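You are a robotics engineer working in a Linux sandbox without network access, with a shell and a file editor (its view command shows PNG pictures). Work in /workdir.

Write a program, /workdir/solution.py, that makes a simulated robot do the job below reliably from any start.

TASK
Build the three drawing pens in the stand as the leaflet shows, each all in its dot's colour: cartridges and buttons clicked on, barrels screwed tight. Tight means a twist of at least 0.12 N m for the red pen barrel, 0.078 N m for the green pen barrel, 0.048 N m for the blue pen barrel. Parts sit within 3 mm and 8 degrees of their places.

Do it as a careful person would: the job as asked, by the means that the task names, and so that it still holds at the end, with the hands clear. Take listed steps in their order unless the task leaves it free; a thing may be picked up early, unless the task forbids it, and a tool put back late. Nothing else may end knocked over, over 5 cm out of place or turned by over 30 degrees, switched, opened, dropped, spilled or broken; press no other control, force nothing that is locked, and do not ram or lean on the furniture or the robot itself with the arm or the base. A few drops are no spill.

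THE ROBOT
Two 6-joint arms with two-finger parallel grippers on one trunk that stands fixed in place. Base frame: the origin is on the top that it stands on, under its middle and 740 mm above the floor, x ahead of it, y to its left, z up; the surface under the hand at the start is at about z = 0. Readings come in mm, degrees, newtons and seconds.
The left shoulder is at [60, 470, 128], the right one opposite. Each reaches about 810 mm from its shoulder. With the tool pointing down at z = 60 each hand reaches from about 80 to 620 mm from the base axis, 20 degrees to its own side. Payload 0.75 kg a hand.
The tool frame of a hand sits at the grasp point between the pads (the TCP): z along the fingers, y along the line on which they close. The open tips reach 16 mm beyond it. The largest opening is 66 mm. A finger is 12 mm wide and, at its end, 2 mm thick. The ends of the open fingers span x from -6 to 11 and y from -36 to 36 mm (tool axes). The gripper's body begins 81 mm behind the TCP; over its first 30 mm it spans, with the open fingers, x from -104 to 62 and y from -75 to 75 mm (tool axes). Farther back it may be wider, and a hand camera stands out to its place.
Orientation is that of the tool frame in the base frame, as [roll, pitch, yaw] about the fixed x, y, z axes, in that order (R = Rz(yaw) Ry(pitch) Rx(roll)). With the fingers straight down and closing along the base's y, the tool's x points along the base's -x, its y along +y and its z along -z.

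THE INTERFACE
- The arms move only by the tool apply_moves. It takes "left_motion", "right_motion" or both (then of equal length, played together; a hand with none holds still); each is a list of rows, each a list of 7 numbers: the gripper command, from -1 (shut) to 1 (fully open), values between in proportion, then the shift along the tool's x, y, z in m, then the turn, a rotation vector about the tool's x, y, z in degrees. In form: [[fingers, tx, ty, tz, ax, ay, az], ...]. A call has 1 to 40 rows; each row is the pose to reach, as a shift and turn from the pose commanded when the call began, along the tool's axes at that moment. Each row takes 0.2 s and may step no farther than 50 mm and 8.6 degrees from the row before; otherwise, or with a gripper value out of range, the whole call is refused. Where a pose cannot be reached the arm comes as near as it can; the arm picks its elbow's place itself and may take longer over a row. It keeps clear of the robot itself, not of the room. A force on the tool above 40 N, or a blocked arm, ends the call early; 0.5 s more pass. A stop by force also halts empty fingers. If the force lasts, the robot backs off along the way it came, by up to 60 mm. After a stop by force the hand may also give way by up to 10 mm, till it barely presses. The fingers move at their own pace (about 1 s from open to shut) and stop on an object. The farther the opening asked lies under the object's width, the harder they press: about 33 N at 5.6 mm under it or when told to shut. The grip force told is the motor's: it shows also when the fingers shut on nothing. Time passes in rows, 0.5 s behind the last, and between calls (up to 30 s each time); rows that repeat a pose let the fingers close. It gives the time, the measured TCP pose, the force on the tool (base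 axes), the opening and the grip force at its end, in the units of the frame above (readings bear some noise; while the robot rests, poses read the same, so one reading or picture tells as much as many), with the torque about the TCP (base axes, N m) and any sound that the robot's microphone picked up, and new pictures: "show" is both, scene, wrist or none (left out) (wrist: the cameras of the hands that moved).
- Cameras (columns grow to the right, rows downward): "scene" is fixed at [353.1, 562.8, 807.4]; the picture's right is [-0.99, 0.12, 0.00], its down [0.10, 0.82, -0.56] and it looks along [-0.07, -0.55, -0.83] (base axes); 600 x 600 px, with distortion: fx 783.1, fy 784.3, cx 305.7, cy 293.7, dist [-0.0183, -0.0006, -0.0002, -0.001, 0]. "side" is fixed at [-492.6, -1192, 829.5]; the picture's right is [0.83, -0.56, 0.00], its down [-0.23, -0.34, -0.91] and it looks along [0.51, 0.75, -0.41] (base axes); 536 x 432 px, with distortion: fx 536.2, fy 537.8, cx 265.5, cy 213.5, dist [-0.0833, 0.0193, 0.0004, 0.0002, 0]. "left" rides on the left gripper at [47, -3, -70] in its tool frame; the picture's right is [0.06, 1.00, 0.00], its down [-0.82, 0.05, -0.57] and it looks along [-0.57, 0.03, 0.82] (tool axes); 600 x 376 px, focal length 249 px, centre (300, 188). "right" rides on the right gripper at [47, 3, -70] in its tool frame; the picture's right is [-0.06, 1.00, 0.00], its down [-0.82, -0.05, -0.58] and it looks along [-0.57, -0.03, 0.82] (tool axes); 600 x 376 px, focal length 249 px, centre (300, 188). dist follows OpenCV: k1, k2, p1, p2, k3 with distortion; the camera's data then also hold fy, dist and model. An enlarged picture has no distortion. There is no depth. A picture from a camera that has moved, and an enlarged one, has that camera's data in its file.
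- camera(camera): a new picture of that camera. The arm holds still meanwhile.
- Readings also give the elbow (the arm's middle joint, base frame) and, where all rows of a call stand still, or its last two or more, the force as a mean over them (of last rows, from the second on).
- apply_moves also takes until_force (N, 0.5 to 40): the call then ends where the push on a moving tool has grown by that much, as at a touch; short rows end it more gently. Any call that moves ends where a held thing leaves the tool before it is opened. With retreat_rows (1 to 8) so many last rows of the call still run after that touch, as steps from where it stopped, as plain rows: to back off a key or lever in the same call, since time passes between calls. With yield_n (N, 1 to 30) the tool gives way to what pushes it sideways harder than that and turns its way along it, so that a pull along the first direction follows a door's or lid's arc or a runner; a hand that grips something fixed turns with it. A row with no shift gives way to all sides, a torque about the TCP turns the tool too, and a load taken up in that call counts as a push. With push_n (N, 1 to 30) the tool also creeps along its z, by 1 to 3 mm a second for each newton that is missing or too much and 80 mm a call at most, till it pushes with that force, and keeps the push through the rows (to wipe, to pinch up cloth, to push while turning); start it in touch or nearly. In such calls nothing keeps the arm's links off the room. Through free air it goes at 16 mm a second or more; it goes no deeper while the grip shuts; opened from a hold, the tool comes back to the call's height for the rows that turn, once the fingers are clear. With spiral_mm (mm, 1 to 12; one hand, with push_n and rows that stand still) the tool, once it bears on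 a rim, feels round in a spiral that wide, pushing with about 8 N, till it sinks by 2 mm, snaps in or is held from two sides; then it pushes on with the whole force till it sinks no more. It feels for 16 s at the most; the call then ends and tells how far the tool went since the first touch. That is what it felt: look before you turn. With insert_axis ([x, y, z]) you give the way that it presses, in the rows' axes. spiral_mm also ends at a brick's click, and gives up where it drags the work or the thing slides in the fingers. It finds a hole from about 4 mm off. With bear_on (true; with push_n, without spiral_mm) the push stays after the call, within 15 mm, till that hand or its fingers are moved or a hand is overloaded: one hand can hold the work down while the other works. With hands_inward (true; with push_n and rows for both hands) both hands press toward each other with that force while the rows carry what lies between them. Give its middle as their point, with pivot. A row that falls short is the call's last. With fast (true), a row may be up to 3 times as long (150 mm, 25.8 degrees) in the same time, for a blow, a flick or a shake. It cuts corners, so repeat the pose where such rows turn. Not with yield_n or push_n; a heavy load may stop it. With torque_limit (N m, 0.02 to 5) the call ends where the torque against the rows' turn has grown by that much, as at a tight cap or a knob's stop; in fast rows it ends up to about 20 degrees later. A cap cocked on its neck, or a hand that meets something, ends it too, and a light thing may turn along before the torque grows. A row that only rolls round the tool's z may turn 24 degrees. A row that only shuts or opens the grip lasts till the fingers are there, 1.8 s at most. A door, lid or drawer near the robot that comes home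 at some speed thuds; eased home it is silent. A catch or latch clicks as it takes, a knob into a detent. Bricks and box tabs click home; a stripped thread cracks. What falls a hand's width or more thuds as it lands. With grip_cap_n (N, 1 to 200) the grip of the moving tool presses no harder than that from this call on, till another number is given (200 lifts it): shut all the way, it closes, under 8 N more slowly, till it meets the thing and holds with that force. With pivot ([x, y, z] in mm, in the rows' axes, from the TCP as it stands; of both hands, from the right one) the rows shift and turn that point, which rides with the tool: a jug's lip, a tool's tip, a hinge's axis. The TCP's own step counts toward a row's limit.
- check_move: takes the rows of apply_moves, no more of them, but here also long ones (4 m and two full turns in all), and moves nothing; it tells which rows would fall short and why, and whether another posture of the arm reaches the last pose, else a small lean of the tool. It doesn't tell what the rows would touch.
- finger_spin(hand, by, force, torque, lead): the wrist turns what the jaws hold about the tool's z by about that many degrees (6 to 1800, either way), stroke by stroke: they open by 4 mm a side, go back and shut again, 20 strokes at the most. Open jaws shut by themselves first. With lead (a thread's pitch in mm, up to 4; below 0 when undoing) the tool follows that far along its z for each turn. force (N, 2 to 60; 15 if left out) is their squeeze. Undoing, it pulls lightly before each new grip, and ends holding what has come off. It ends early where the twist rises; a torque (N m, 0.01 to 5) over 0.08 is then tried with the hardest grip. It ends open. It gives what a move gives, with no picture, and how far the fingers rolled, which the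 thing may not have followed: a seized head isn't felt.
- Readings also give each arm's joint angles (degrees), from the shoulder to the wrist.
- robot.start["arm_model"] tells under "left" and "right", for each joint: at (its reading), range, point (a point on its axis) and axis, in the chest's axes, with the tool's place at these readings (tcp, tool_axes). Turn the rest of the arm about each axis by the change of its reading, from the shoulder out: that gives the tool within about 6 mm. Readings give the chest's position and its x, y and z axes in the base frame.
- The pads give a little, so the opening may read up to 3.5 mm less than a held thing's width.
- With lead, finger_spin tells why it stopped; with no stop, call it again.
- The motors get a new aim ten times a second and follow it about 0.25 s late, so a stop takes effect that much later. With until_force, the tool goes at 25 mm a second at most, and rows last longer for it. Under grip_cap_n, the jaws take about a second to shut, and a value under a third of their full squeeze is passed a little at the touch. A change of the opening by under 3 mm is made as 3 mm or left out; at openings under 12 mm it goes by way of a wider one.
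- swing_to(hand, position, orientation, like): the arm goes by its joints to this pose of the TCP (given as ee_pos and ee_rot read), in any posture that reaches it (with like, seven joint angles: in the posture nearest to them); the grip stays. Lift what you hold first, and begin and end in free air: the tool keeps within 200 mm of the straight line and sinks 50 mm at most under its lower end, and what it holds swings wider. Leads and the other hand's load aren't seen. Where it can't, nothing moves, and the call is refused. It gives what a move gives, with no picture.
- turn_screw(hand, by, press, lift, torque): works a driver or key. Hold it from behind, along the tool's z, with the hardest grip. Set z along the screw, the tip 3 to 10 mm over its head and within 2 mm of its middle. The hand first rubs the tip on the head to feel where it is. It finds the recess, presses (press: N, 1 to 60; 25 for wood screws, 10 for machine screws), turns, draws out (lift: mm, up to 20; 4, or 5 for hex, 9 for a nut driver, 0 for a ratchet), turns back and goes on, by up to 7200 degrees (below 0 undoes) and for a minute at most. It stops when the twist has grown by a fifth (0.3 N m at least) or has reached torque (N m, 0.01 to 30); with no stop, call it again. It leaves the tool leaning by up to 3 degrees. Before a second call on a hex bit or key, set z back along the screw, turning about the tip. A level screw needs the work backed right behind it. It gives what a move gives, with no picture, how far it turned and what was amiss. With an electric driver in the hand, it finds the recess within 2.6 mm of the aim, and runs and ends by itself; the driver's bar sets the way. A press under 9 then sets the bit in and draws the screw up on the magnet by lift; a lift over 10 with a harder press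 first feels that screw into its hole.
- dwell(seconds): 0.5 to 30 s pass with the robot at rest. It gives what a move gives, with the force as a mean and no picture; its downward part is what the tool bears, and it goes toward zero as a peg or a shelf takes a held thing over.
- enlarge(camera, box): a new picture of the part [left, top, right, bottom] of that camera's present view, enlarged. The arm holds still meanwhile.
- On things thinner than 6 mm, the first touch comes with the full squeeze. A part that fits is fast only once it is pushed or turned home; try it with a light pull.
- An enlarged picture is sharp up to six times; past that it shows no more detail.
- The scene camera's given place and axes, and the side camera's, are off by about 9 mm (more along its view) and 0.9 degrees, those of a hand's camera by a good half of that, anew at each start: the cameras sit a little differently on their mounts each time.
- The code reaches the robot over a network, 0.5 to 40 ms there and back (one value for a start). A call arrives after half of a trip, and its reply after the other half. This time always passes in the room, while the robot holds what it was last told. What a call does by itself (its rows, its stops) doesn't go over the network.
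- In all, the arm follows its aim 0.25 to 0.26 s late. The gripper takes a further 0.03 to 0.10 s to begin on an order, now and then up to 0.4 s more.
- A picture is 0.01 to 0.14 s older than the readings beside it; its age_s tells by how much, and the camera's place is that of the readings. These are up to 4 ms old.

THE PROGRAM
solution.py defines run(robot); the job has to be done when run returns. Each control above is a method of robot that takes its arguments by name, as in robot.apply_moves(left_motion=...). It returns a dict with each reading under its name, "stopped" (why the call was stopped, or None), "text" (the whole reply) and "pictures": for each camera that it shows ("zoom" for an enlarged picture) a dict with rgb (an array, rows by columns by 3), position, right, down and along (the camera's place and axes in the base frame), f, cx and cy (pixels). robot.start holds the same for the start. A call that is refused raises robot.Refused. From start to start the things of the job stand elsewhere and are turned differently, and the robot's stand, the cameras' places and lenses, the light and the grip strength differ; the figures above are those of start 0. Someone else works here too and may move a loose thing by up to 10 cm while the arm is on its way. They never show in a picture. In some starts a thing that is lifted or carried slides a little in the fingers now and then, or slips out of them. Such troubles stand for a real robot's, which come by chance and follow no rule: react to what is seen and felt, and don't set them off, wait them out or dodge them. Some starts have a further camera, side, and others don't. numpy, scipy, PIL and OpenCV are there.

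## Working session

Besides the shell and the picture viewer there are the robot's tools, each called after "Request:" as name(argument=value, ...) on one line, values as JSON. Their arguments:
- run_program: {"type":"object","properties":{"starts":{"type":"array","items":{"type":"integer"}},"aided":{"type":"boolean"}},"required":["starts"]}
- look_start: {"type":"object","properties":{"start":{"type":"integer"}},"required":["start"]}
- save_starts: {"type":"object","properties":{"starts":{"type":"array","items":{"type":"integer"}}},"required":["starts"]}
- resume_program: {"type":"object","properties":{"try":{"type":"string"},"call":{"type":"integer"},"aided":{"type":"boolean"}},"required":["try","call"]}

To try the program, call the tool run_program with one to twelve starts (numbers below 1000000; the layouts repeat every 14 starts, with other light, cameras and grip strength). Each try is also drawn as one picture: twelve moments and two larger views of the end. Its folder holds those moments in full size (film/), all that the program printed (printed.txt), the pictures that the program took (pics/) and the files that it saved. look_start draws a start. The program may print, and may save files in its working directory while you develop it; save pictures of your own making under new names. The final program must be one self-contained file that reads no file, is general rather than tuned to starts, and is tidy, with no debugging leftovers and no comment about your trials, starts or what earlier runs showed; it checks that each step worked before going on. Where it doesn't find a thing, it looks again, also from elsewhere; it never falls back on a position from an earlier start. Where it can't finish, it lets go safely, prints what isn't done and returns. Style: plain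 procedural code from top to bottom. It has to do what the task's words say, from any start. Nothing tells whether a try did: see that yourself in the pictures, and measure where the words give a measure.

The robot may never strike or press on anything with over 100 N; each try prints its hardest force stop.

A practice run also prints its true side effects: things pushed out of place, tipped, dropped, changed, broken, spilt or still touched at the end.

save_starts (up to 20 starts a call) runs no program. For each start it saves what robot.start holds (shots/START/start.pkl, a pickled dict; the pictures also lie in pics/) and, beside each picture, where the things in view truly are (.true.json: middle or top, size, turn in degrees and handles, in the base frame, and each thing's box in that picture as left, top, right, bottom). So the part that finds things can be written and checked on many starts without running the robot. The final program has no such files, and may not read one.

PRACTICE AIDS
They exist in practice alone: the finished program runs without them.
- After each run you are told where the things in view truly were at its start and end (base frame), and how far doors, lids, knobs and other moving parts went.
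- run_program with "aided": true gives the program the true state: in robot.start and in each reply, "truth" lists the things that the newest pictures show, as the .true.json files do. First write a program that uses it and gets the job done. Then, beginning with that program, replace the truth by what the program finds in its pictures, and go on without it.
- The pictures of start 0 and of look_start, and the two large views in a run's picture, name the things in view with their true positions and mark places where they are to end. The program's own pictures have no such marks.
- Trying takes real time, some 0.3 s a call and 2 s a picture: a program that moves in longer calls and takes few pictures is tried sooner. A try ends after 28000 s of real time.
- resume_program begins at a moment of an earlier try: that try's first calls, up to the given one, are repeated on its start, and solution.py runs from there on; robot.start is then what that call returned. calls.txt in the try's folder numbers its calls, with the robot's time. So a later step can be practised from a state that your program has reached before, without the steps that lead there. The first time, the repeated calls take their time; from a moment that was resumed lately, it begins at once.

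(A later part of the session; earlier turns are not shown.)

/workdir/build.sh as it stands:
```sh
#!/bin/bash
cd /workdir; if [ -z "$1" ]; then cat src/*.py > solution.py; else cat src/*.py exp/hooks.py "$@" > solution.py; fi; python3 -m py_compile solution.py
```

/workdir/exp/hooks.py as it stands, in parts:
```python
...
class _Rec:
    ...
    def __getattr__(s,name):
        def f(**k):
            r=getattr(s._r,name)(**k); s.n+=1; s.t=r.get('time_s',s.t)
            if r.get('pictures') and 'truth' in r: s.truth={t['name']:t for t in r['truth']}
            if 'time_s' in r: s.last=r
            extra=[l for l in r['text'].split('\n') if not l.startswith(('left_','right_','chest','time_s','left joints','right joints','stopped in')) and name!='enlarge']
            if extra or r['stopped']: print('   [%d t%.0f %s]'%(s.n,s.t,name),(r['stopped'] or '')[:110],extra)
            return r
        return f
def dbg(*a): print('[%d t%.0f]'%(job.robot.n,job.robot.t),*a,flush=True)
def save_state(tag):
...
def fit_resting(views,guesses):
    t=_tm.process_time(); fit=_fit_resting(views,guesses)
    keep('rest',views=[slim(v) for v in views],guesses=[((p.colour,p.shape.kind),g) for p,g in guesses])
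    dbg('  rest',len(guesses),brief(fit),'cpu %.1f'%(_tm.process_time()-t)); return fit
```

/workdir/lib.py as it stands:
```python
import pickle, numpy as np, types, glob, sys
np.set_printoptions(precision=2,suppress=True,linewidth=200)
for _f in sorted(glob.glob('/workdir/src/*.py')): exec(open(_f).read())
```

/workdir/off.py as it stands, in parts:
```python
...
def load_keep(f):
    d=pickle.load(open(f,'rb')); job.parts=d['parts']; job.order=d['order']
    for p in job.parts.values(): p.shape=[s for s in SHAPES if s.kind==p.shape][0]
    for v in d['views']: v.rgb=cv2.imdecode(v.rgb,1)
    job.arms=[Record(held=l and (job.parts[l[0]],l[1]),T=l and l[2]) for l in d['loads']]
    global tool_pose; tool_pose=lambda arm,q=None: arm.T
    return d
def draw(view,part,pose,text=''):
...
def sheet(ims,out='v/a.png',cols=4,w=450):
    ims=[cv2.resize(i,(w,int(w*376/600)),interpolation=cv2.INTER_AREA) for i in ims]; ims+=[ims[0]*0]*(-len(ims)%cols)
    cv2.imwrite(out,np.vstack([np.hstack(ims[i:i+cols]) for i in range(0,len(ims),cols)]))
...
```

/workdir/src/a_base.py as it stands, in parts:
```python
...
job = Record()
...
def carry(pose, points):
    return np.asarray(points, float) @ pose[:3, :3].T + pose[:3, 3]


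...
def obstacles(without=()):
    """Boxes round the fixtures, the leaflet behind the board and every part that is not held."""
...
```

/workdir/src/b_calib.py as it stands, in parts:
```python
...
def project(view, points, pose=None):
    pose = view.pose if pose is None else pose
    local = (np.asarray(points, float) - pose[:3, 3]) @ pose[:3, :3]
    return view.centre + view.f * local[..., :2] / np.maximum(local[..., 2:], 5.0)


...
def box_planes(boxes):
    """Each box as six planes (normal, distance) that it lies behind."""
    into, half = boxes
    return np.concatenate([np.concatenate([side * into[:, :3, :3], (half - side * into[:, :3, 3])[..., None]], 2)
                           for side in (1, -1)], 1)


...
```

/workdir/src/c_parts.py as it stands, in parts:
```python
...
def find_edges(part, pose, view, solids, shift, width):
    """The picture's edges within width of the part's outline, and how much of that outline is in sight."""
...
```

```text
[92 t206]   rest 16 red nib unit mid [-61.   -1.3  19.5] head 55 tilt 90 score 0 share 0.00 cpu 0.2
[93 t206]   rest 15 red nib unit mid [-97.1 -41.5  19.5] head 50 tilt 90 score 0 share 0.00 cpu 0.2
[94 t206]   rest 15 red nib unit mid [-172.2  -67.     7.5] head -160 tilt 90 score 0 share 0.00 cpu 0.2
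[95 t206]   rest 15 red nib unit mid [-116.5  439.9    7.5] head -179 tilt 90 score 0 share 0.00 cpu 0.2
[96 t206]   rest 17 green button mid [  0.4 175.7  19. ] head 39 tilt 90 score -6 share 0.33 cpu 0.3
[101 t236]   rest 15 red nib unit mid [88.4 -6.3 19.3] head -179 tilt 89 score 46 share 0.63 cpu 0.3
[102 t236]   rest 18 red barrel mid [  49.5 -170.5   54. ] head -143 tilt 0 score 30 share 0.76 cpu 0.2
[103 t236]   rest 7 red button mid [ 134.4 -295.2   19.8] head 136 tilt 0 score 50 share 0.84 cpu 0.2
[104 t236]   rest 34 green barrel mid [  49.2 -225.5   54.2] head 46 tilt 0 score 17 share 0.49 cpu 0.3
[105 t236]   rest 17 blue button mid [ 101.3 -238.3   19.5] head -130 tilt 0 score 54 share 0.89 cpu 0.2
[106 t236]   rest 20 blue cartridge mid [  47.8 -282.4   44. ] head 108 tilt 0 score -17 share 0.14 cpu 0.3
[109 t243]   rest 17 green nib unit mid [ -6.5 179.5  19. ] head 39 tilt 91 score 100 share 0.75 cpu 0.3
[110 t243]   rest 11 green button mid [ -2.  127.1  17.3] head -61 tilt 6 score 35 share 0.90 cpu 0.2
[111 t243]   rest 12 blue cartridge mid [ 49.2 233.   34.3] head -83 tilt 90 score 26 share 0.50 cpu 0.3
[112 t243]   rest 27 blue cartridge mid [-74.9 341.3   4.4] head 176 tilt 90 score -4 share 0.00 cpu 0.5
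[117 t265]   rest 7 green cartridge mid [ 77.3 281.6  15.5] head 4 tilt 94 score 38 share 0.90 cpu 0.2
[118 t265]   rest 10 blue nib unit mid [-58.4 313.7  19.4] head -32 tilt 90 score 93 share 0.83 cpu 0.3
[119 t265]   rest 7 blue cartridge mid [ 50.5 225.   43.9] head -102 tilt 1 score 20 share 0.57 cpu 0.2
[123 t279]   rest 4 green barrel mid [  50.4 -224.6   53.8] head 151 tilt 1 score 32 share 0.62 cpu 0.2
[124 t279]   rest 8 blue barrel mid [  50.4 -279.7   53.9] head 133 tilt 0 score 48 share 0.59 cpu 0.2
[127 t283]   rest 8 blue barrel mid [  50.3 -279.6   54.4] head 150 tilt 1 score 109 share 0.69 cpu 0.2
[135 t312]   rest 3 blue cartridge mid [ 50.2 225.2  44. ] head -164 tilt 0 score 15 share 0.55 cpu 0.1
[147 t349]   rest 3 blue cartridge mid [ 50.2 225.   43.9] head 165 tilt 1 score 13 share 0.51 cpu 0.1
[152 t368] missing ['blue cartridge']
[153 t375] found

start 6: the program ran to its end; ended at 211 s after 81 calls; force stops 0; side effects: none; picture: runs/028_start6/film.png
truly, at the start (base frame, mm): red nib unit middle [369.0, 179.0, 20.0], turned -32.0 degrees; green nib unit middle [305.0, 162.0, 26.0], turned 60.0 degrees; blue nib unit middle [218.0, 338.0, 20.0], turned -47.0 degrees; red ink cartridge middle [395.0, 210.0, 40.0], turned -90.0 degrees; red pen barrel middle [395.0, -130.0, 55.0], turned -90.0 degrees; red end button middle [422.0, -197.0, 20.0], turned -174.0 degrees; green ink cartridge middle [395.0, 320.0, 40.0], turned -90.0 degrees; green pen barrel middle [395.0, -185.0, 55.0], turned -90.0 degrees; green end button middle [464.0, -16.0, 20.0], turned 88.0 degrees; blue ink cartridge middle [395.0, 265.0, 40.0], turned -90.0 degrees; blue pen barrel middle [395.0, -240.0, 55.0], turned -90.0 degrees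; blue end button middle [197.0, -26.0, 20.0], turned 155.0 degrees; pen stand middle [345.0, 40.0, 30.0], turned -90.0 degrees
truly, at the end (base frame, mm): red nib unit middle [369.0, 179.0, 20.0], turned -32.0 degrees; green nib unit middle [305.0, 162.0, 26.0], turned 60.0 degrees; blue nib unit middle [218.0, 338.0, 20.0], turned -47.0 degrees; red ink cartridge middle [395.0, 210.0, 40.0], turned -90.0 degrees; red pen barrel middle [395.0, -130.0, 55.0], turned -90.0 degrees; red end button middle [422.0, -197.0, 20.0], turned -174.0 degrees; green ink cartridge middle [395.0, 320.0, 40.0], turned -90.0 degrees; green pen barrel middle [395.0, -185.0, 55.0], turned -90.0 degrees; green end button middle [464.0, -16.0, 20.0], turned 88.0 degrees; blue ink cartridge middle [395.0, 265.0, 40.0], turned -90.0 degrees; blue pen barrel middle [395.0, -240.0, 55.0], turned -90.0 degrees; blue end button middle [197.0, -26.0, 20.0], turned 155.0 degrees
.16   0.  ]
[47 t170] calibrated
[51 t178]   rest 18 red nib unit mid [ 51.2 172.4  37.5] head 62 tilt 90 score 0 share 0.00 cpu 0.3
[52 t178]   rest 17 red nib unit mid [ 27.8 138.4  19.5] head 79 tilt 90 score 0 share 0.00 cpu 0.2
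[53 t178]   rest 15 red nib unit mid [-51.1 163.8  45.5] head 100 tilt 90 score 0 share 0.00 cpu 0.3
[54 t178]   rest 19 red nib unit mid [ 56.5 151.4  37.5] head -136 tilt 90 score 0 share 0.00 cpu 0.3
[55 t178]   rest 32 red nib unit mid [ 17.7 101.7  19.5] head 56 tilt 90 score 0 share 0.00 cpu 0.3
[56 t178]   rest 34 green nib unit mid [  62.7 -259.    41.5] head 117 tilt 90 score 0 share 0.00 cpu 0.3
[57 t178]   rest 17 green nib unit mid [-45.7 133.6  19.5] head 86 tilt 90 score 0 share 0.00 cpu 0.3
[58 t178]   rest 17 green button mid [119.  -56.1  19.3] head -166 tilt 0 score 51 share 0.84 cpu 0.3
[59 t178]   rest 35 blue barrel mid [  49.9 -279.5   54. ] head -169 tilt 0 score 109 share 0.96 cpu 0.3
[60 t178]   rest 15 blue button mid [-147.6  -65.9   19.3] head 4 tilt 0 score 60 share 0.89 cpu 0.2
[63 t188]   rest 17 red nib unit mid [ 21.3 140.9  19.7] head 148 tilt 89 score 96 share 0.78 cpu 0.3
[64 t188]   rest 13 red cartridge mid [ 49.7 169.8  43.9] head 91 tilt 0 score 46 share 0.92 cpu 0.1
[65 t188]   rest 10 red barrel mid [70.  57.2 19. ] head 179 tilt 90 score 0 share 0.00 cpu 0.1
[66 t188]   rest 9 red barrel mid [79.9 60.9 50. ] head 0 tilt 0 score 0 share 0.00 cpu 0.1
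[67 t188]   rest 9 red barrel mid [  5.9 375.8  38. ] head 0 tilt 0 score 0 share 0.00 cpu 0.1
[68 t188]   rest 9 red button mid [-57.3 170.9  45.5] head 161 tilt 0 score -17 share 0.19 cpu 0.2
[69 t188]   rest 17 red barrel mid [161.7  19.8   7. ] head 164 tilt 90 score 0 share 0.00 cpu 0.2
[70 t188]   rest 10 green nib unit mid [-39.1 123.9  19.7] head 93 tilt 90 score 98 share 0.79 cpu 0.3
[71 t188]   rest 8 green cartridge mid [ 55.  283.3  40.8] head -142 tilt 14 score 36 share 0.81 cpu 0.2
[72 t188]   rest 8 blue nib unit mid [-128.7  300.    19.6] head 134 tilt 93 score 124 share 0.75 cpu 0.3
[73 t188]   rest 4 blue cartridge mid [ 53.9 225.9  41.6] head -158 tilt 10 score 33 share 0.85 cpu 0.1
[77 t202]   rest 10 red barrel mid [  50.1 -170.    54. ] head 173 tilt 0 score 103 share 0.87 cpu 0.2
[78 t202]   rest 7 red button mid [  76.3 -236.2   19. ] head 111 tilt 89 score 46 share 0.79 cpu 0.2
[79 t202]   rest 3 green barrel mid [  50.  -225.1   53.9] head 135 tilt 0 score 113 share 0.85 cpu 0.2
[79 t202] missing []
[81 t211] found

start 7: the program ran to its end; ended at 260 s after 110 calls; force stops 0; side effects: none; picture: runs/028_start7/film.png
truly, at the start (base frame, mm): red nib unit middle [369.0, 263.0, 20.0], turned 113.0 degrees; green nib unit middle [357.0, 168.0, 20.0], turned -49.0 degrees; blue nib unit middle [222.0, 343.0, 20.0], turned -82.0 degrees; red ink cartridge middle [395.0, 210.0, 40.0], turned -90.0 degrees; red pen barrel middle [395.0, -130.0, 55.0], turned -90.0 degrees; red end button middle [206.0, -113.0, 20.0], turned 179.0 degrees; green ink cartridge middle [395.0, 320.0, 40.0], turned -90.0 degrees; green pen barrel middle [395.0, -185.0, 55.0], turned -90.0 degrees; green end button middle [436.0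, 90.0, 20.0], turned -30.0 degrees; blue ink cartridge middle [395.0, 265.0, 40.0], turned -90.0 degrees; blue pen barrel middle [395.0, -240.0, 55.0], turned -90.0 degrees; blue end button middle [202.0, -160.0, 20.0], turned -157.0 degrees
truly, at the end (base frame, mm): red nib unit middle [369.0, 263.0, 20.0], turned 113.0 degrees; green nib unit middle [357.0, 168.0, 20.0], turned -49.0 degrees; blue nib unit middle [222.0, 343.0, 20.0], turned -82.0 degrees; red ink cartridge middle [395.0, 210.0, 40.0], turned -90.0 degrees; red pen barrel middle [395.0, -130.0, 55.0], turned -90.0 degrees; red end button middle [206.0, -113.0, 20.0], turned 179.0 degrees; green ink cartridge middle [395.0, 320.0, 40.0], turned -90.0 degrees; green pen barrel middle [395.0, -185.0, 55.0], turned -90.0 degrees; green end button middle [436.0, 90.0, 20.0], turned -30.0 degrees; blue ink cartridge middle [395.0, 265.0, 40.0], turned -90.0 degrees; blue pen barrel middle [395.0, -240.0, 55.0], turned -90.0 degrees; blue end button middle [202.0, -160.0, 20.0], turned -157.0 degrees
d button mid [-254.2  -32.7    7.5] head 0 tilt 0 score 0 share 0.00 cpu 0.1
[78 t219]   rest 7 red button mid [-111.6 -162.3   19.5] head 0 tilt 0 score 0 share 0.00 cpu 0.1
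[79 t219]   rest 7 red button mid [-203.4  -22.4    7.5] head 0 tilt 0 score 0 share 0.00 cpu 0.1
[80 t219]   rest 7 red button mid [-259.5  -50.9    7.5] head 0 tilt 0 score 0 share 0.00 cpu 0.1
[81 t219]   rest 14 red button mid [-157.9 -100.8    7.5] head 0 tilt 0 score 0 share 0.00 cpu 0.1
[82 t219]   rest 7 red button mid [-170.6 -108.     7.5] head 0 tilt 0 score 0 share 0.00 cpu 0.1
[83 t219]   rest 7 red button mid [-103.9 -173.    19.5] head 0 tilt 0 score 0 share 0.00 cpu 0.1
[84 t219]   rest 7 red button mid [-227.5  -79.2    7.5] head 0 tilt 0 score 0 share 0.00 cpu 0.1
[85 t219]   rest 7 red button mid [-212.1  -65.5    7.5] head 0 tilt 0 score 0 share 0.00 cpu 0.1
[86 t219]   rest 7 red button mid [ -95.4 -162.9   19.5] head 0 tilt 0 score 0 share 0.00 cpu 0.1
[87 t219]   rest 7 red button mid [39.3 79.1 19. ] head 3 tilt 90 score 1 share 0.39 cpu 0.2
[88 t219]   rest 7 red button mid [ -86.5 -197.8   19.5] head 0 tilt 0 score 0 share 0.00 cpu 0.1
[89 t219]   rest 7 red button mid [-183.4  -94.2    7.5] head 0 tilt 0 score 0 share 0.00 cpu 0.1
[90 t219]   rest 7 red button mid [-234.9  -10.6    7.5] head 0 tilt 0 score 0 share 0.00 cpu 0.1
[91 t219]   rest 7 red button mid [ 39.7 -87.   27.5] head 6 tilt 0 score 7 share 0.48 cpu 0.2
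[92 t219]   rest 7 red button mid [-120.9 -165.6   19.5] head 0 tilt 0 score 0 share 0.00 cpu 0.1
[93 t219]   rest 7 red button mid [-237.1    1.9    7.5] head 0 tilt 0 score 0 share 0.00 cpu 0.1
[94 t219]   rest 7 red button mid [-231.9   12.2    7.5] head 0 tilt 0 score 0 share 0.00 cpu 0.1
[95 t219]   rest 16 blue barrel mid [  49.6 -280.1   53.9] head 83 tilt 0 score 47 share 0.70 cpu 0.3
[99 t235]   rest 7 red button mid [-138.7 -152.7   19.5] head 156 tilt 0 score 73 share 0.95 cpu 0.1
[100 t235]   rest 13 blue button mid [-142.9 -199.8   19.3] head 121 tilt 0 score 79 share 0.93 cpu 0.2
[101 t235]   rest 6 blue nib unit mid [ 45.2 220.   37.5] head 74 tilt 90 score 0 share 0.00 cpu 0.2
[104 t243]   rest 6 green cartridge mid [ 53.5 281.6  42.1] head -157 tilt 11 score 31 share 0.89 cpu 0.2
[105 t243]   rest 6 blue nib unit mid [-123.5  306.5   19.7] head 98 tilt 92 score 108 share 0.80 cpu 0.4
[109 t254]   rest 4 green barrel mid [  50.5 -224.6   53.7] head -175 tilt 0 score 75 share 0.79 cpu 0.2
[109 t254] missing []
[110 t260] found

start 8: the program ran to its end; ended at 349 s after 122 calls; force stops 0; side effects: none; picture: runs/028_start8/film.png
truly, at the start (base frame, mm): red nib unit middle [277.0, 109.0, 20.0], turned -87.0 degrees; green nib unit middle [461.0, 297.0, 20.0], turned -40.0 degrees; blue nib unit middle [196.0, 372.0, 20.0], turned -17.0 degrees; red ink cartridge middle [395.0, 260.0, 40.0], turned -90.0 degrees; red pen barrel middle [395.0, -80.0, 55.0], turned -90.0 degrees; red end button middle [209.0, -150.0, 20.0], turned 63.0 degrees; green ink cartridge middle [395.0, 370.0, 40.0], turned -90.0 degrees; green pen barrel middle [395.0, -135.0, 55.0], turned -90.0 degrees; green end button middle [493.0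, 122.0, 20.0], turned 89.0 degrees; blue ink cartridge middle [395.0, 315.0, 40.0], turned -90.0 degrees; blue pen barrel middle [395.0, -190.0, 55.0], turned -90.0 degrees; blue end button middle [365.0, -264.0, 7.0], turned 179.0 degrees
truly, at the end (base frame, mm): red nib unit middle [277.0, 109.0, 20.0], turned -87.0 degrees; green nib unit middle [461.0, 297.0, 20.0], turned -40.0 degrees; blue nib unit middle [196.0, 372.0, 20.0], turned -17.0 degrees; red ink cartridge middle [395.0, 260.0, 40.0], turned -90.0 degrees; red pen barrel middle [395.0, -80.0, 55.0], turned -90.0 degrees; red end button middle [209.0, -150.0, 20.0], turned 63.0 degrees; green ink cartridge middle [395.0, 370.0, 40.0], turned -90.0 degrees; green pen barrel middle [395.0, -135.0, 55.0], turned -90.0 degrees; green end button middle [493.0, 122.0, 20.0], turned 89.0 degrees; blue ink cartridge middle [395.0, 315.0, 40.0], turned -90.0 degrees; blue pen barrel middle [395.0, -190.0, 55.0], turned -90.0 degrees; blue end button middle [365.0, -264.0, 7.0], turned 179.0 degrees
163.2 107.9   7.5] head 0 tilt 0 score 0 share 0.00 cpu 0.2
[62 t196]   rest 0 nothing cpu 0.0
[63 t196]   rest 7 red button mid [174.3 120.1   7.5] head 0 tilt 0 score 0 share 0.00 cpu 0.1
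[64 t196]   rest 7 red button mid [ 76.6 105.8  19.5] head 0 tilt 0 score 0 share 0.00 cpu 0.1
[65 t196]   rest 7 red button mid [110.7 160.4  19.5] head 0 tilt 0 score 0 share 0.00 cpu 0.1
[66 t196]   rest 7 red button mid [ 85.3 101.9  19.5] head 0 tilt 0 score 0 share 0.00 cpu 0.1
[67 t196]   rest 7 red button mid [108.8  89.1  19.5] head 0 tilt 0 score 0 share 0.00 cpu 0.1
[68 t196]   rest 7 red button mid [134.4  91.7  19.5] head 0 tilt 0 score 0 share 0.00 cpu 0.1
[69 t196]   rest 17 green nib unit mid [113.1 209.2  19.4] head 142 tilt 90 score 24 share 0.53 cpu 0.3
[70 t196]   rest 34 green cartridge mid [ 49.9 279.7  43.9] head 146 tilt 1 score 16 share 0.47 cpu 0.4
[71 t196]   rest 32 green button mid [147.6  32.7  19.5] head 127 tilt 0 score 23 share 0.85 cpu 0.3
[72 t196]   rest 19 blue cartridge mid [ 49.6 224.5  43.9] head 147 tilt 0 score 16 share 0.51 cpu 0.3
[75 t205]   rest 7 red button mid [-136.5 -239.5   19.7] head -109 tilt 0 score 53 share 0.85 cpu 0.1
[76 t205]   rest 13 green barrel mid [  50.1 -224.4   53.7] head -111 tilt 1 score 58 share 0.67 cpu 0.2
[77 t205]   rest 20 blue barrel mid [  50.1 -279.7   53.6] head -122 tilt 1 score 74 share 0.73 cpu 0.3
[78 t205]   rest 15 blue button mid [  18.9 -353.7    6.9] head -92 tilt 91 score 22 share 0.56 cpu 0.2
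[81 t214]   rest 15 blue nib unit mid [-151.4  284.1   18.8] head 143 tilt 93 score 121 share 0.81 cpu 0.3
[84 t220]   rest 8 green nib unit mid [113.4 209.   18.7] head 141 tilt 89 score 97 share 0.72 cpu 0.3
[88 t233]   rest 9 blue button mid [  20.5 -354.3    6.8] head -90 tilt 89 score 39 share 0.63 cpu 0.2
[92 t244]   rest 3 blue cartridge mid [ 50.  224.4  43.9] head 158 tilt 0 score 18 share 0.56 cpu 0.1
[105 t297]   rest 4 green cartridge mid [ 50.5 279.9  44. ] head -148 tilt 0 score 8 share 0.45 cpu 0.2
[106 t297]   rest 4 blue cartridge mid [ 50.3 225.1  43.9] head -136 tilt 1 score 10 share 0.48 cpu 0.2
[111 t311]   rest 4 green cartridge mid [ 49.7 279.4  44. ] head 98 tilt 0 score 10 share 0.50 cpu 0.2
[112 t311]   rest 4 blue cartridge mid [ 50.2 225.5  44. ] head -118 tilt 0 score 11 share 0.51 cpu 0.2
[120 t336]   rest 4 green cartridge mid [ 50.6 280.1  43.9] head 161 tilt 1 score 18 share 0.49 cpu 0.2
[120 t336] missing ['green cartridge', 'blue cartridge']
[122 t348] found

start 9: the program ran to its end; ended at 274 s after 139 calls; force stops 0; side effects: none; picture: runs/028_start9/film.png
truly, at the start (base frame, mm): red nib unit middle [472.0, 93.0, 20.0], turned -20.0 degrees; green nib unit middle [410.0, 145.0, 20.0], turned -59.0 degrees; blue nib unit middle [256.0, 78.0, 20.0], turned 162.0 degrees; red ink cartridge middle [395.0, 210.0, 40.0], turned -90.0 degrees; red pen barrel middle [395.0, -130.0, 55.0], turned -90.0 degrees; red end button middle [385.0, -296.0, 20.0], turned 77.0 degrees; green ink cartridge middle [395.0, 320.0, 40.0], turned -90.0 degrees; green pen barrel middle [395.0, -185.0, 55.0], turned -90.0 degrees; green end button middle [284.0, -101.0, 20.0], turned 83.0 degrees; blue ink cartridge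 middle [395.0, 265.0, 40.0], turned -90.0 degrees; blue pen barrel middle [395.0, -240.0, 55.0], turned -90.0 degrees; blue end button middle [257.0, -228.0, 20.0], turned 161.0 degrees
truly, at the end (base frame, mm): red nib unit middle [472.0, 93.0, 20.0], turned -20.0 degrees; green nib unit middle [410.0, 145.0, 20.0], turned -59.0 degrees; blue nib unit middle [256.0, 78.0, 20.0], turned 162.0 degrees; red ink cartridge middle [395.0, 210.0, 40.0], turned -90.0 degrees; red pen barrel middle [395.0, -130.0, 55.0], turned -90.0 degrees; red end button middle [385.0, -296.0, 20.0], turned 77.0 degrees; green ink cartridge middle [395.0, 320.0, 40.0], turned -90.0 degrees; green pen barrel middle [395.0, -185.0, 55.0], turned -90.0 degrees; green end button middle [284.0, -101.0, 20.0], turned 83.0 degrees; blue ink cartridge middle [395.0, 265.0, 40.0], turned -90.0 degrees; blue pen barrel middle [395.0, -240.0, 55.0], turned -90.0 degrees; blue end button middle [257.0, -228.0, 20.0], turned 161.0 degrees
est 7 red button mid [-40.2 220.8  44.9] head 8 tilt 90 score -22 share 0.19 cpu 0.2
[102 t210]   rest 7 red button mid [-135.4  390.1    7.5] head 0 tilt 0 score 0 share 0.00 cpu 0.1
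[103 t210]   rest 7 red button mid [-133.9  455.7    7.5] head 0 tilt 0 score 0 share 0.00 cpu 0.1
[104 t210]   rest 7 red button mid [-45.7 165.2  45. ] head 56 tilt 90 score -21 share 0.19 cpu 0.2
[105 t210]   rest 7 red button mid [-189.2  -51.5    7.5] head 0 tilt 0 score 0 share 0.00 cpu 0.1
[106 t210]   rest 7 red button mid [-40.8 300.5  19.5] head 0 tilt 0 score 0 share 0.00 cpu 0.1
[107 t210]   rest 7 red button mid [-193.1  -69.2    7.5] head 0 tilt 0 score 0 share 0.00 cpu 0.1
[108 t210]   rest 7 red button mid [-139.7  -98.1   19.5] head 0 tilt 0 score 0 share 0.00 cpu 0.1
[109 t210]   rest 7 red button mid [-90.   -8.3  19.5] head 0 tilt 0 score 0 share 0.00 cpu 0.1
[110 t210]   rest 14 red button mid [-41.1 296.7  45.5] head 0 tilt 0 score 0 share 0.00 cpu 0.2
[111 t210]   rest 7 red button mid [-192.4  -82.9    7.5] head 0 tilt 0 score 0 share 0.00 cpu 0.1
[112 t210]   rest 7 red button mid [-39.3 311.2  19.5] head 0 tilt 0 score 0 share 0.00 cpu 0.1
[113 t210]   rest 7 red button mid [-40.8 318.8  19.5] head 0 tilt 0 score 0 share 0.00 cpu 0.1
[114 t210]   rest 7 red button mid [-48.4 329.2  19.5] head 0 tilt 0 score 0 share 0.00 cpu 0.1
[115 t210]   rest 7 red button mid [-177.8  -75.9    7.5] head 0 tilt 0 score 0 share 0.00 cpu 0.1
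[116 t210]   rest 7 red button mid [-127.7  434.1    7.5] head 0 tilt 0 score 0 share 0.00 cpu 0.1
[117 t210]   rest 7 red button mid [-21.3 301.5  19.5] head 0 tilt 0 score 0 share 0.00 cpu 0.1
[118 t210]   rest 7 red button mid [-130.4   -3.3   19.5] head 0 tilt 0 score 0 share 0.00 cpu 0.1
[119 t210]   rest 7 red button mid [-73.8 388.5   7.5] head 0 tilt 0 score 0 share 0.00 cpu 0.1
[120 t210]   rest 7 red button mid [-144.   435.3    7.5] head 0 tilt 0 score 0 share 0.00 cpu 0.1
[121 t210]   rest 10 blue button mid [ 46.1 223.4  36.6] head -153 tilt 94 score -0 share 0.34 cpu 0.2
[126 t233]   rest 7 red button mid [  39.8 -335.7   19.8] head 45 tilt 0 score 78 share 0.93 cpu 0.1
[127 t233]   rest 9 blue button mid [ -88.  -267.7   19.3] head -122 tilt 0 score 31 share 0.69 cpu 0.2
[131 t247]   rest 4 blue cartridge mid [ 49.9 225.   43.9] head -106 tilt 1 score 16 share 0.52 cpu 0.2
[138 t270]   rest 3 blue cartridge mid [ 53.9 225.2  42.2] head -167 tilt 12 score 28 share 0.83 cpu 0.1
[138 t270] missing []
[139 t274] found

start 10: the program ran to its end; ended at 324 s after 131 calls; force stops 0; side effects: none; picture: runs/028_start10/film.png
truly, at the start (base frame, mm): red nib unit middle [304.0, 177.0, 20.0], turned 167.0 degrees; green nib unit middle [279.0, 87.0, 20.0], turned -136.0 degrees; blue nib unit middle [431.0, 310.0, 20.0], turned 100.0 degrees; red ink cartridge middle [395.0, 210.0, 40.0], turned -90.0 degrees; red pen barrel middle [395.0, -130.0, 55.0], turned -90.0 degrees; red end button middle [459.0, -292.0, 20.0], turned -100.0 degrees; green ink cartridge middle [395.0, 320.0, 40.0], turned -90.0 degrees; green pen barrel middle [395.0, -185.0, 55.0], turned -90.0 degrees; green end button middle [457.0, 57.0,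 20.0], turned 146.0 degrees; blue ink cartridge middle [395.0, 265.0, 40.0], turned -90.0 degrees; blue pen barrel middle [395.0, -240.0, 55.0], turned -90.0 degrees; blue end button middle [204.0, -167.0, 20.0], turned 161.0 degrees; pen stand middle [345.0, 40.0, 30.0], turned -90.0 degrees
truly, at the end (base frame, mm): red nib unit middle [304.0, 177.0, 20.0], turned 167.0 degrees; green nib unit middle [279.0, 87.0, 20.0], turned -136.0 degrees; blue nib unit middle [431.0, 310.0, 20.0], turned 100.0 degrees; red ink cartridge middle [395.0, 210.0, 40.0], turned -90.0 degrees; red pen barrel middle [395.0, -130.0, 55.0], turned -90.0 degrees; red end button middle [459.0, -292.0, 20.0], turned -100.0 degrees; green ink cartridge middle [395.0, 320.0, 40.0], turned -90.0 degrees; green pen barrel middle [395.0, -185.0, 55.0], turned -90.0 degrees; green end button middle [457.0, 57.0, 20.0], turned 146.0 degrees; blue ink cartridge middle [395.0, 265.0, 40.0], turned -90.0 degrees; blue pen barrel middle [395.0, -240.0, 55.0], turned -90.0 degrees; blue end button middle [204.0, -167.0, 20.0], turned 161.0 degrees
 0.00 cpu 0.2
[76 t190]   rest 15 red nib unit mid [-294.  -230.7    7.5] head -162 tilt 90 score 0 share 0.00 cpu 0.2
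[77 t190]   rest 17 green button mid [111.4  16.2  19.2] head -114 tilt 0 score 69 share 0.95 cpu 0.2
[78 t190]   rest 12 green nib unit mid [-63.9  48.9  19.3] head 43 tilt 89 score 52 share 0.65 cpu 0.3
[79 t190]   rest 6 green barrel mid [  49.5 -225.7   54. ] head -162 tilt 0 score 69 share 0.68 cpu 0.2
[80 t190]   rest 20 blue barrel mid [  49.4 -280.9   54.4] head 108 tilt 0 score 62 share 0.57 cpu 0.3
[84 t210]   rest 16 red nib unit mid [-37.1 136.1  19.6] head -13 tilt 90 score 52 share 0.69 cpu 0.3
[85 t210]   rest 18 red cartridge mid [ 50.2 169.5  43.8] head 79 tilt 0 score 63 share 0.94 cpu 0.2
[86 t210]   rest 7 red button mid [-47.5 279.5  45. ] head 162 tilt 90 score -19 share 0.22 cpu 0.2
[87 t210]   rest 7 red button mid [-308.8   57.1    7.5] head 0 tilt 0 score 0 share 0.00 cpu 0.1
[88 t210]   rest 7 red button mid [-47.7 223.2  45. ] head 129 tilt 90 score -17 share 0.22 cpu 0.2
[89 t210]   rest 7 red button mid [-295.    75.6    7.5] head 0 tilt 0 score 0 share 0.00 cpu 0.1
[90 t210]   rest 7 red button mid [-278.4   97.8    7.5] head 0 tilt 0 score 0 share 0.00 cpu 0.1
[91 t210]   rest 7 red button mid [-287.3   88.3    7.5] head 0 tilt 0 score 0 share 0.00 cpu 0.1
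[92 t210]   rest 33 blue button mid [ 51.3 228.   36.9] head -104 tilt 90 score 13 share 0.62 cpu 0.3
[97 t229]   rest 7 red button mid [ 113.7 -331.7   19.6] head 98 tilt 0 score 59 share 0.90 cpu 0.1
[98 t229]   rest 17 blue button mid [-141.6 -206.3   19.1] head -30 tilt 0 score 60 share 0.91 cpu 0.2
[99 t229]   rest 12 blue barrel mid [  49.8 -279.7   53.9] head 162 tilt 0 score 35 share 0.62 cpu 0.2
[104 t242]   rest 4 green cartridge mid [ 48.3 280.8  43.9] head -118 tilt 0 score 10 share 0.50 cpu 0.2
[105 t242]   rest 10 blue nib unit mid [ 85.  266.9  19.5] head -78 tilt 92 score 79 share 0.72 cpu 0.3
[106 t242]   rest 4 blue cartridge mid [ 48.8 225.7  43.9] head -135 tilt 0 score 13 share 0.52 cpu 0.2
[113 t262]   rest 3 blue cartridge mid [ 50.3 224.5  44. ] head 122 tilt 0 score 5 share 0.56 cpu 0.1
[120 t284]   rest 4 green cartridge mid [ 49.9 280.1  43.9] head 116 tilt 0 score 23 share 0.61 cpu 0.2
[121 t284]   rest 4 blue cartridge mid [ 49.7 225.8  43.9] head -84 tilt 0 score 14 share 0.53 cpu 0.2
[130 t319]   rest 4 blue cartridge mid [ 62.9 224.7  34.5] head -178 tilt 90 score 16 share 0.77 cpu 0.1
[130 t319] missing []
[131 t324] found

start 11: the program ran to its end; ended at 392 s after 187 calls; force stops 0; side effects: none; picture: runs/028_start11/film.png
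truly, at the start (base frame, mm): red nib unit middle [456.0, 100.0, 20.0], turned 168.0 degrees; green nib unit middle [351.0, -111.0, 20.0], turned 131.0 degrees; blue nib unit middle [458.0, 297.0, 20.0], turned -135.0 degrees; red ink cartridge middle [395.0, 210.0, 40.0], turned -90.0 degrees; red pen barrel middle [395.0, -130.0, 55.0], turned -90.0 degrees; red end button middle [228.0, -287.0, 20.0], turned 13.0 degrees; green ink cartridge middle [395.0, 320.0, 40.0], turned -90.0 degrees; green pen barrel middle [395.0, -185.0, 55.0], turned -90.0 degrees; green end button middle [277.0, -95.0, 20.0], turned -147.0 degrees; blue ink cartridge middle [395.0, 265.0, 40.0], turned -90.0 degrees; blue pen barrel middle [395.0, -240.0, 55.0], turned -90.0 degrees; blue end button middle [426.0, -276.0, 20.0], turned -73.0 degrees; pen stand middle [345.0, 40.0, 30.0], turned -90.0 degrees; pen parts board middle [345.0, 40.0, 19.0], turned -90.0 degrees; drawing pen set leaflet middle [610.0, 40.0, 133.0], turned -90.0 degrees
truly, at the end (base frame, mm): red nib unit middle [456.0, 100.0, 20.0], turned 168.0 degrees; green nib unit middle [351.0, -111.0, 20.0], turned 131.0 degrees; blue nib unit middle [458.0, 297.0, 20.0], turned -135.0 degrees; red ink cartridge middle [395.0, 210.0, 40.0], turned -90.0 degrees; red pen barrel middle [395.0, -130.0, 55.0], turned -90.0 degrees; red end button middle [228.0, -287.0, 20.0], turned 13.0 degrees; green ink cartridge middle [395.0, 320.0, 40.0], turned -90.0 degrees; green pen barrel middle [395.0, -185.0, 55.0], turned -90.0 degrees; green end button middle [277.0, -95.0, 20.0], turned -147.0 degrees; blue ink cartridge middle [395.0, 265.0, 40.0], turned -90.0 degrees; blue pen barrel middle [395.0, -240.0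, 55.0], turned -90.0 degrees; blue end button middle [426.0, -276.0, 20.0], turned -73.0 degrees
 score 0 share 0.00 cpu 0.1
[128 t238]   rest 2 red barrel mid [-184.4   55.     7. ] head 151 tilt 90 score 0 share 0.00 cpu 0.1
[129 t238]   rest 2 red barrel mid [  10.2 -440.4   38. ] head 0 tilt 0 score 0 share 0.00 cpu 0.1
[130 t238]   rest 2 red barrel mid [ -43.8 -379.7   38. ] head 0 tilt 0 score 0 share 0.00 cpu 0.1
[131 t238]   rest 2 red barrel mid [  28.7 -389.6   38. ] head 0 tilt 0 score 0 share 0.00 cpu 0.1
[132 t238]   rest 2 red barrel mid [ -29.7 -377.5   38. ] head 0 tilt 0 score 0 share 0.00 cpu 0.1
[133 t238]   rest 2 red barrel mid [ -39.1 -382.6   38. ] head 0 tilt 0 score 0 share 0.00 cpu 0.1
[134 t238]   rest 3 red barrel mid [ -65.  -349.7   38. ] head 0 tilt 0 score 0 share 0.00 cpu 0.1
[135 t238]   rest 3 red barrel mid [-33.2 168.7  19.1] head 90 tilt 90 score -28 share 0.33 cpu 0.2
[136 t238]   rest 2 red barrel mid [-31.4 199.5  19. ] head 116 tilt 90 score -105 share 0.07 cpu 0.2
[137 t238]   rest 3 red barrel mid [  50. -225.   54.] head 0 tilt 0 score 0 share 0.00 cpu 0.2
[138 t238]   rest 2 red barrel mid [  31.  -356.9   38. ] head 0 tilt 0 score 0 share 0.00 cpu 0.1
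[139 t238]   rest 2 red barrel mid [-190.5   67.4   38. ] head 0 tilt 0 score 0 share 0.00 cpu 0.1
[140 t238]   rest 11 blue cartridge mid [  81.9 -303.4   40. ] head 0 tilt 0 score 0 share 0.00 cpu 0.2
[143 t250]   rest 2 red barrel mid [-150.9 -461.3   38. ] head 0 tilt 0 score 0 share 0.00 cpu 0.1
[144 t250]   rest 3 red barrel mid [  50.2 -171.5   54. ] head -136 tilt 0 score 22 share 0.68 cpu 0.2
[145 t250]   rest 11 green button mid [ -67.2 -137.4   19.1] head -18 tilt 0 score 62 share 0.94 cpu 0.2
[146 t250]   rest 8 green barrel mid [  50.3 -226.8   54.1] head 57 tilt 0 score -6 share 0.37 cpu 0.2
[147 t250]   rest 6 green barrel mid [  50.3 -226.8   54.1] head 56 tilt 0 score -7 share 0.36 cpu 0.2
[148 t250]   rest 11 blue button mid [  81.7 -317.9   19.6] head 151 tilt 0 score 50 share 0.85 cpu 0.2
[152 t265]   rest 6 green cartridge mid [ 50.  279.7  43.9] head -5 tilt 0 score 19 share 0.73 cpu 0.2
[153 t265]   rest 6 blue cartridge mid [ 50.  225.3  43.9] head 113 tilt 0 score 22 share 0.79 cpu 0.2
[160 t293]   rest 3 green barrel mid [  51.3 -224.6   54.1] head -93 tilt 1 score 49 share 0.57 cpu 0.2
[161 t293]   rest 3 blue barrel mid [  51.4 -280.3   54.2] head -135 tilt 0 score 108 share 0.73 cpu 0.2
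[186 t385]   rest 4 green barrel mid [  53.1 -225.5   54.2] head 119 tilt 1 score 114 share 0.78 cpu 0.2
[186 t385] missing []
[187 t392] found
```

```bash
cd /workdir && python3 - <<'E'
import re
s=open('exp/hooks.py').read()
s=s.replace("if extra or r['stopped']: print('   [%d t%.0f %s]'%(s.n,s.t,name),(r['stopped'] or '')[:110],extra)","if extra or r['stopped']: _log('   [%d t%.0f %s]'%(s.n,s.t,name),(r['stopped'] or '')[:110],extra)")
s=s.replace("def dbg(*a): print('[%d t%.0f]'%(job.robot.n,job.robot.t),*a,flush=True)","def _log(*a):\n    with open('log.txt','a') as f: print(*a,file=f)\ndef dbg(*a): _log('[%d t%.0f]'%(job.robot.n,job.robot.t),*a)")
open('exp/hooks.py','w').write(s)
E
cat > t19.py <<'E'
exec(open('/workdir/off.py').read())
ims=[]
for s,n in [(0,79),(0,80),(0,106),(0,115),(1,92),(1,93),(1,106),(1,116),(11,152),(11,153),(0,69),(3,210)]:
    d=load_keep(glob.glob(f'runs/028_start{s}/k{n:04d}_rest.pkl')[0])
    g=[(job.parts[k],p) for k,p in d['guesses']]
    f=fit_resting(d['views'],g)
    ims.append(draw(d['views'][0],f.part,f.pose,f'{s} {n} {f.part.name} {f.share:.2f}'))
sheet(ims,cols=3,w=600)
E
python3 t19.py
```

```text
(no output)
```

View /workdir/v/a.png

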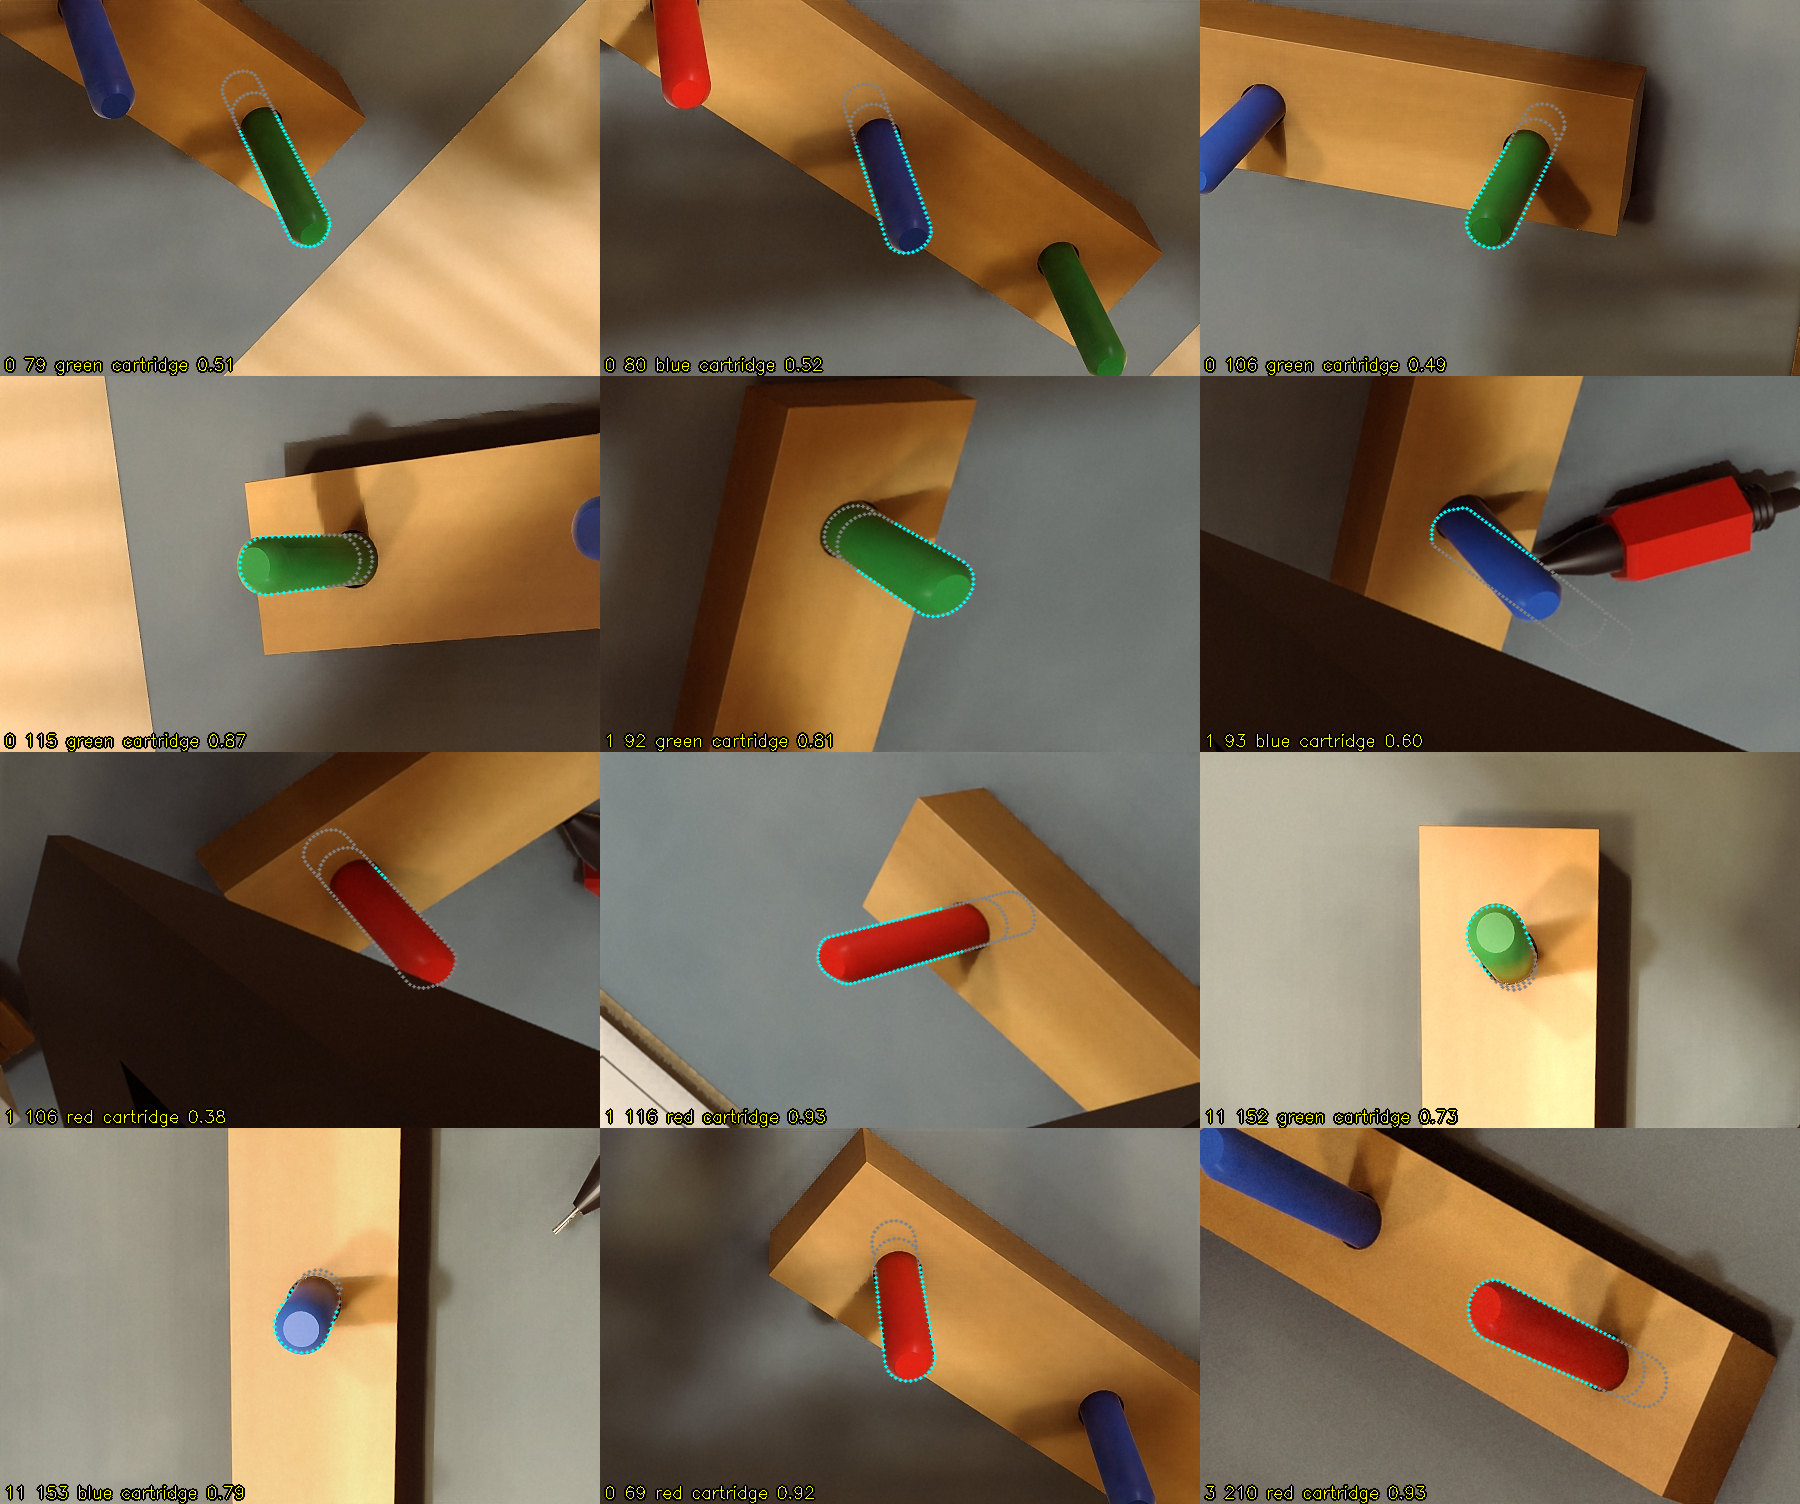

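```bash
cd /workdir && cat > t19.py <<'E'
exec(open('/workdir/off.py').read())
ims=[]
for s,n in [(0,79),(0,80),(0,106),(11,152),(0,69),(11,146),(11,160),(2,88)]:
    d=load_keep(glob.glob(f'runs/028_start{s}/k{n:04d}_rest.pkl')[0])
    g=[(job.parts[k],p) for k,p in d['guesses']]
    f=fit_resting(d['views'],g); v=d['views'][0]
    e=find_edges(f.part,f.pose,v,np.vstack([box_planes(obstacles([f.part])),v.hands]),np.zeros(2),0.8)
    c=project(v,carry(f.pose,(0,0,f.part.shape.high-14))).astype(int); c=np.clip(c,(75,75),(525,301))
    im=cv2.resize(v.rgb[c[1]-75:c[1]+75,c[0]-75:c[0]+75,::-1],None,fx=3,fy=3,interpolation=cv2.INTER_CUBIC)
    for p in e.pixels: cv2.circle(im,tuple(((p-c+75)*3).astype(int)),1,(255,255,0),-1)
    for p in project(v,carry(f.pose,e.points)): cv2.circle(im,tuple(((p-c+75)*3).astype(int)),1,(255,0,255),-1)
    ims.append(im)
cv2.imwrite('v/a.png',np.vstack([np.hstack(ims[:4]),np.hstack(ims[4:])]))
E
python3 t19.py
```

```text
(no output)
```

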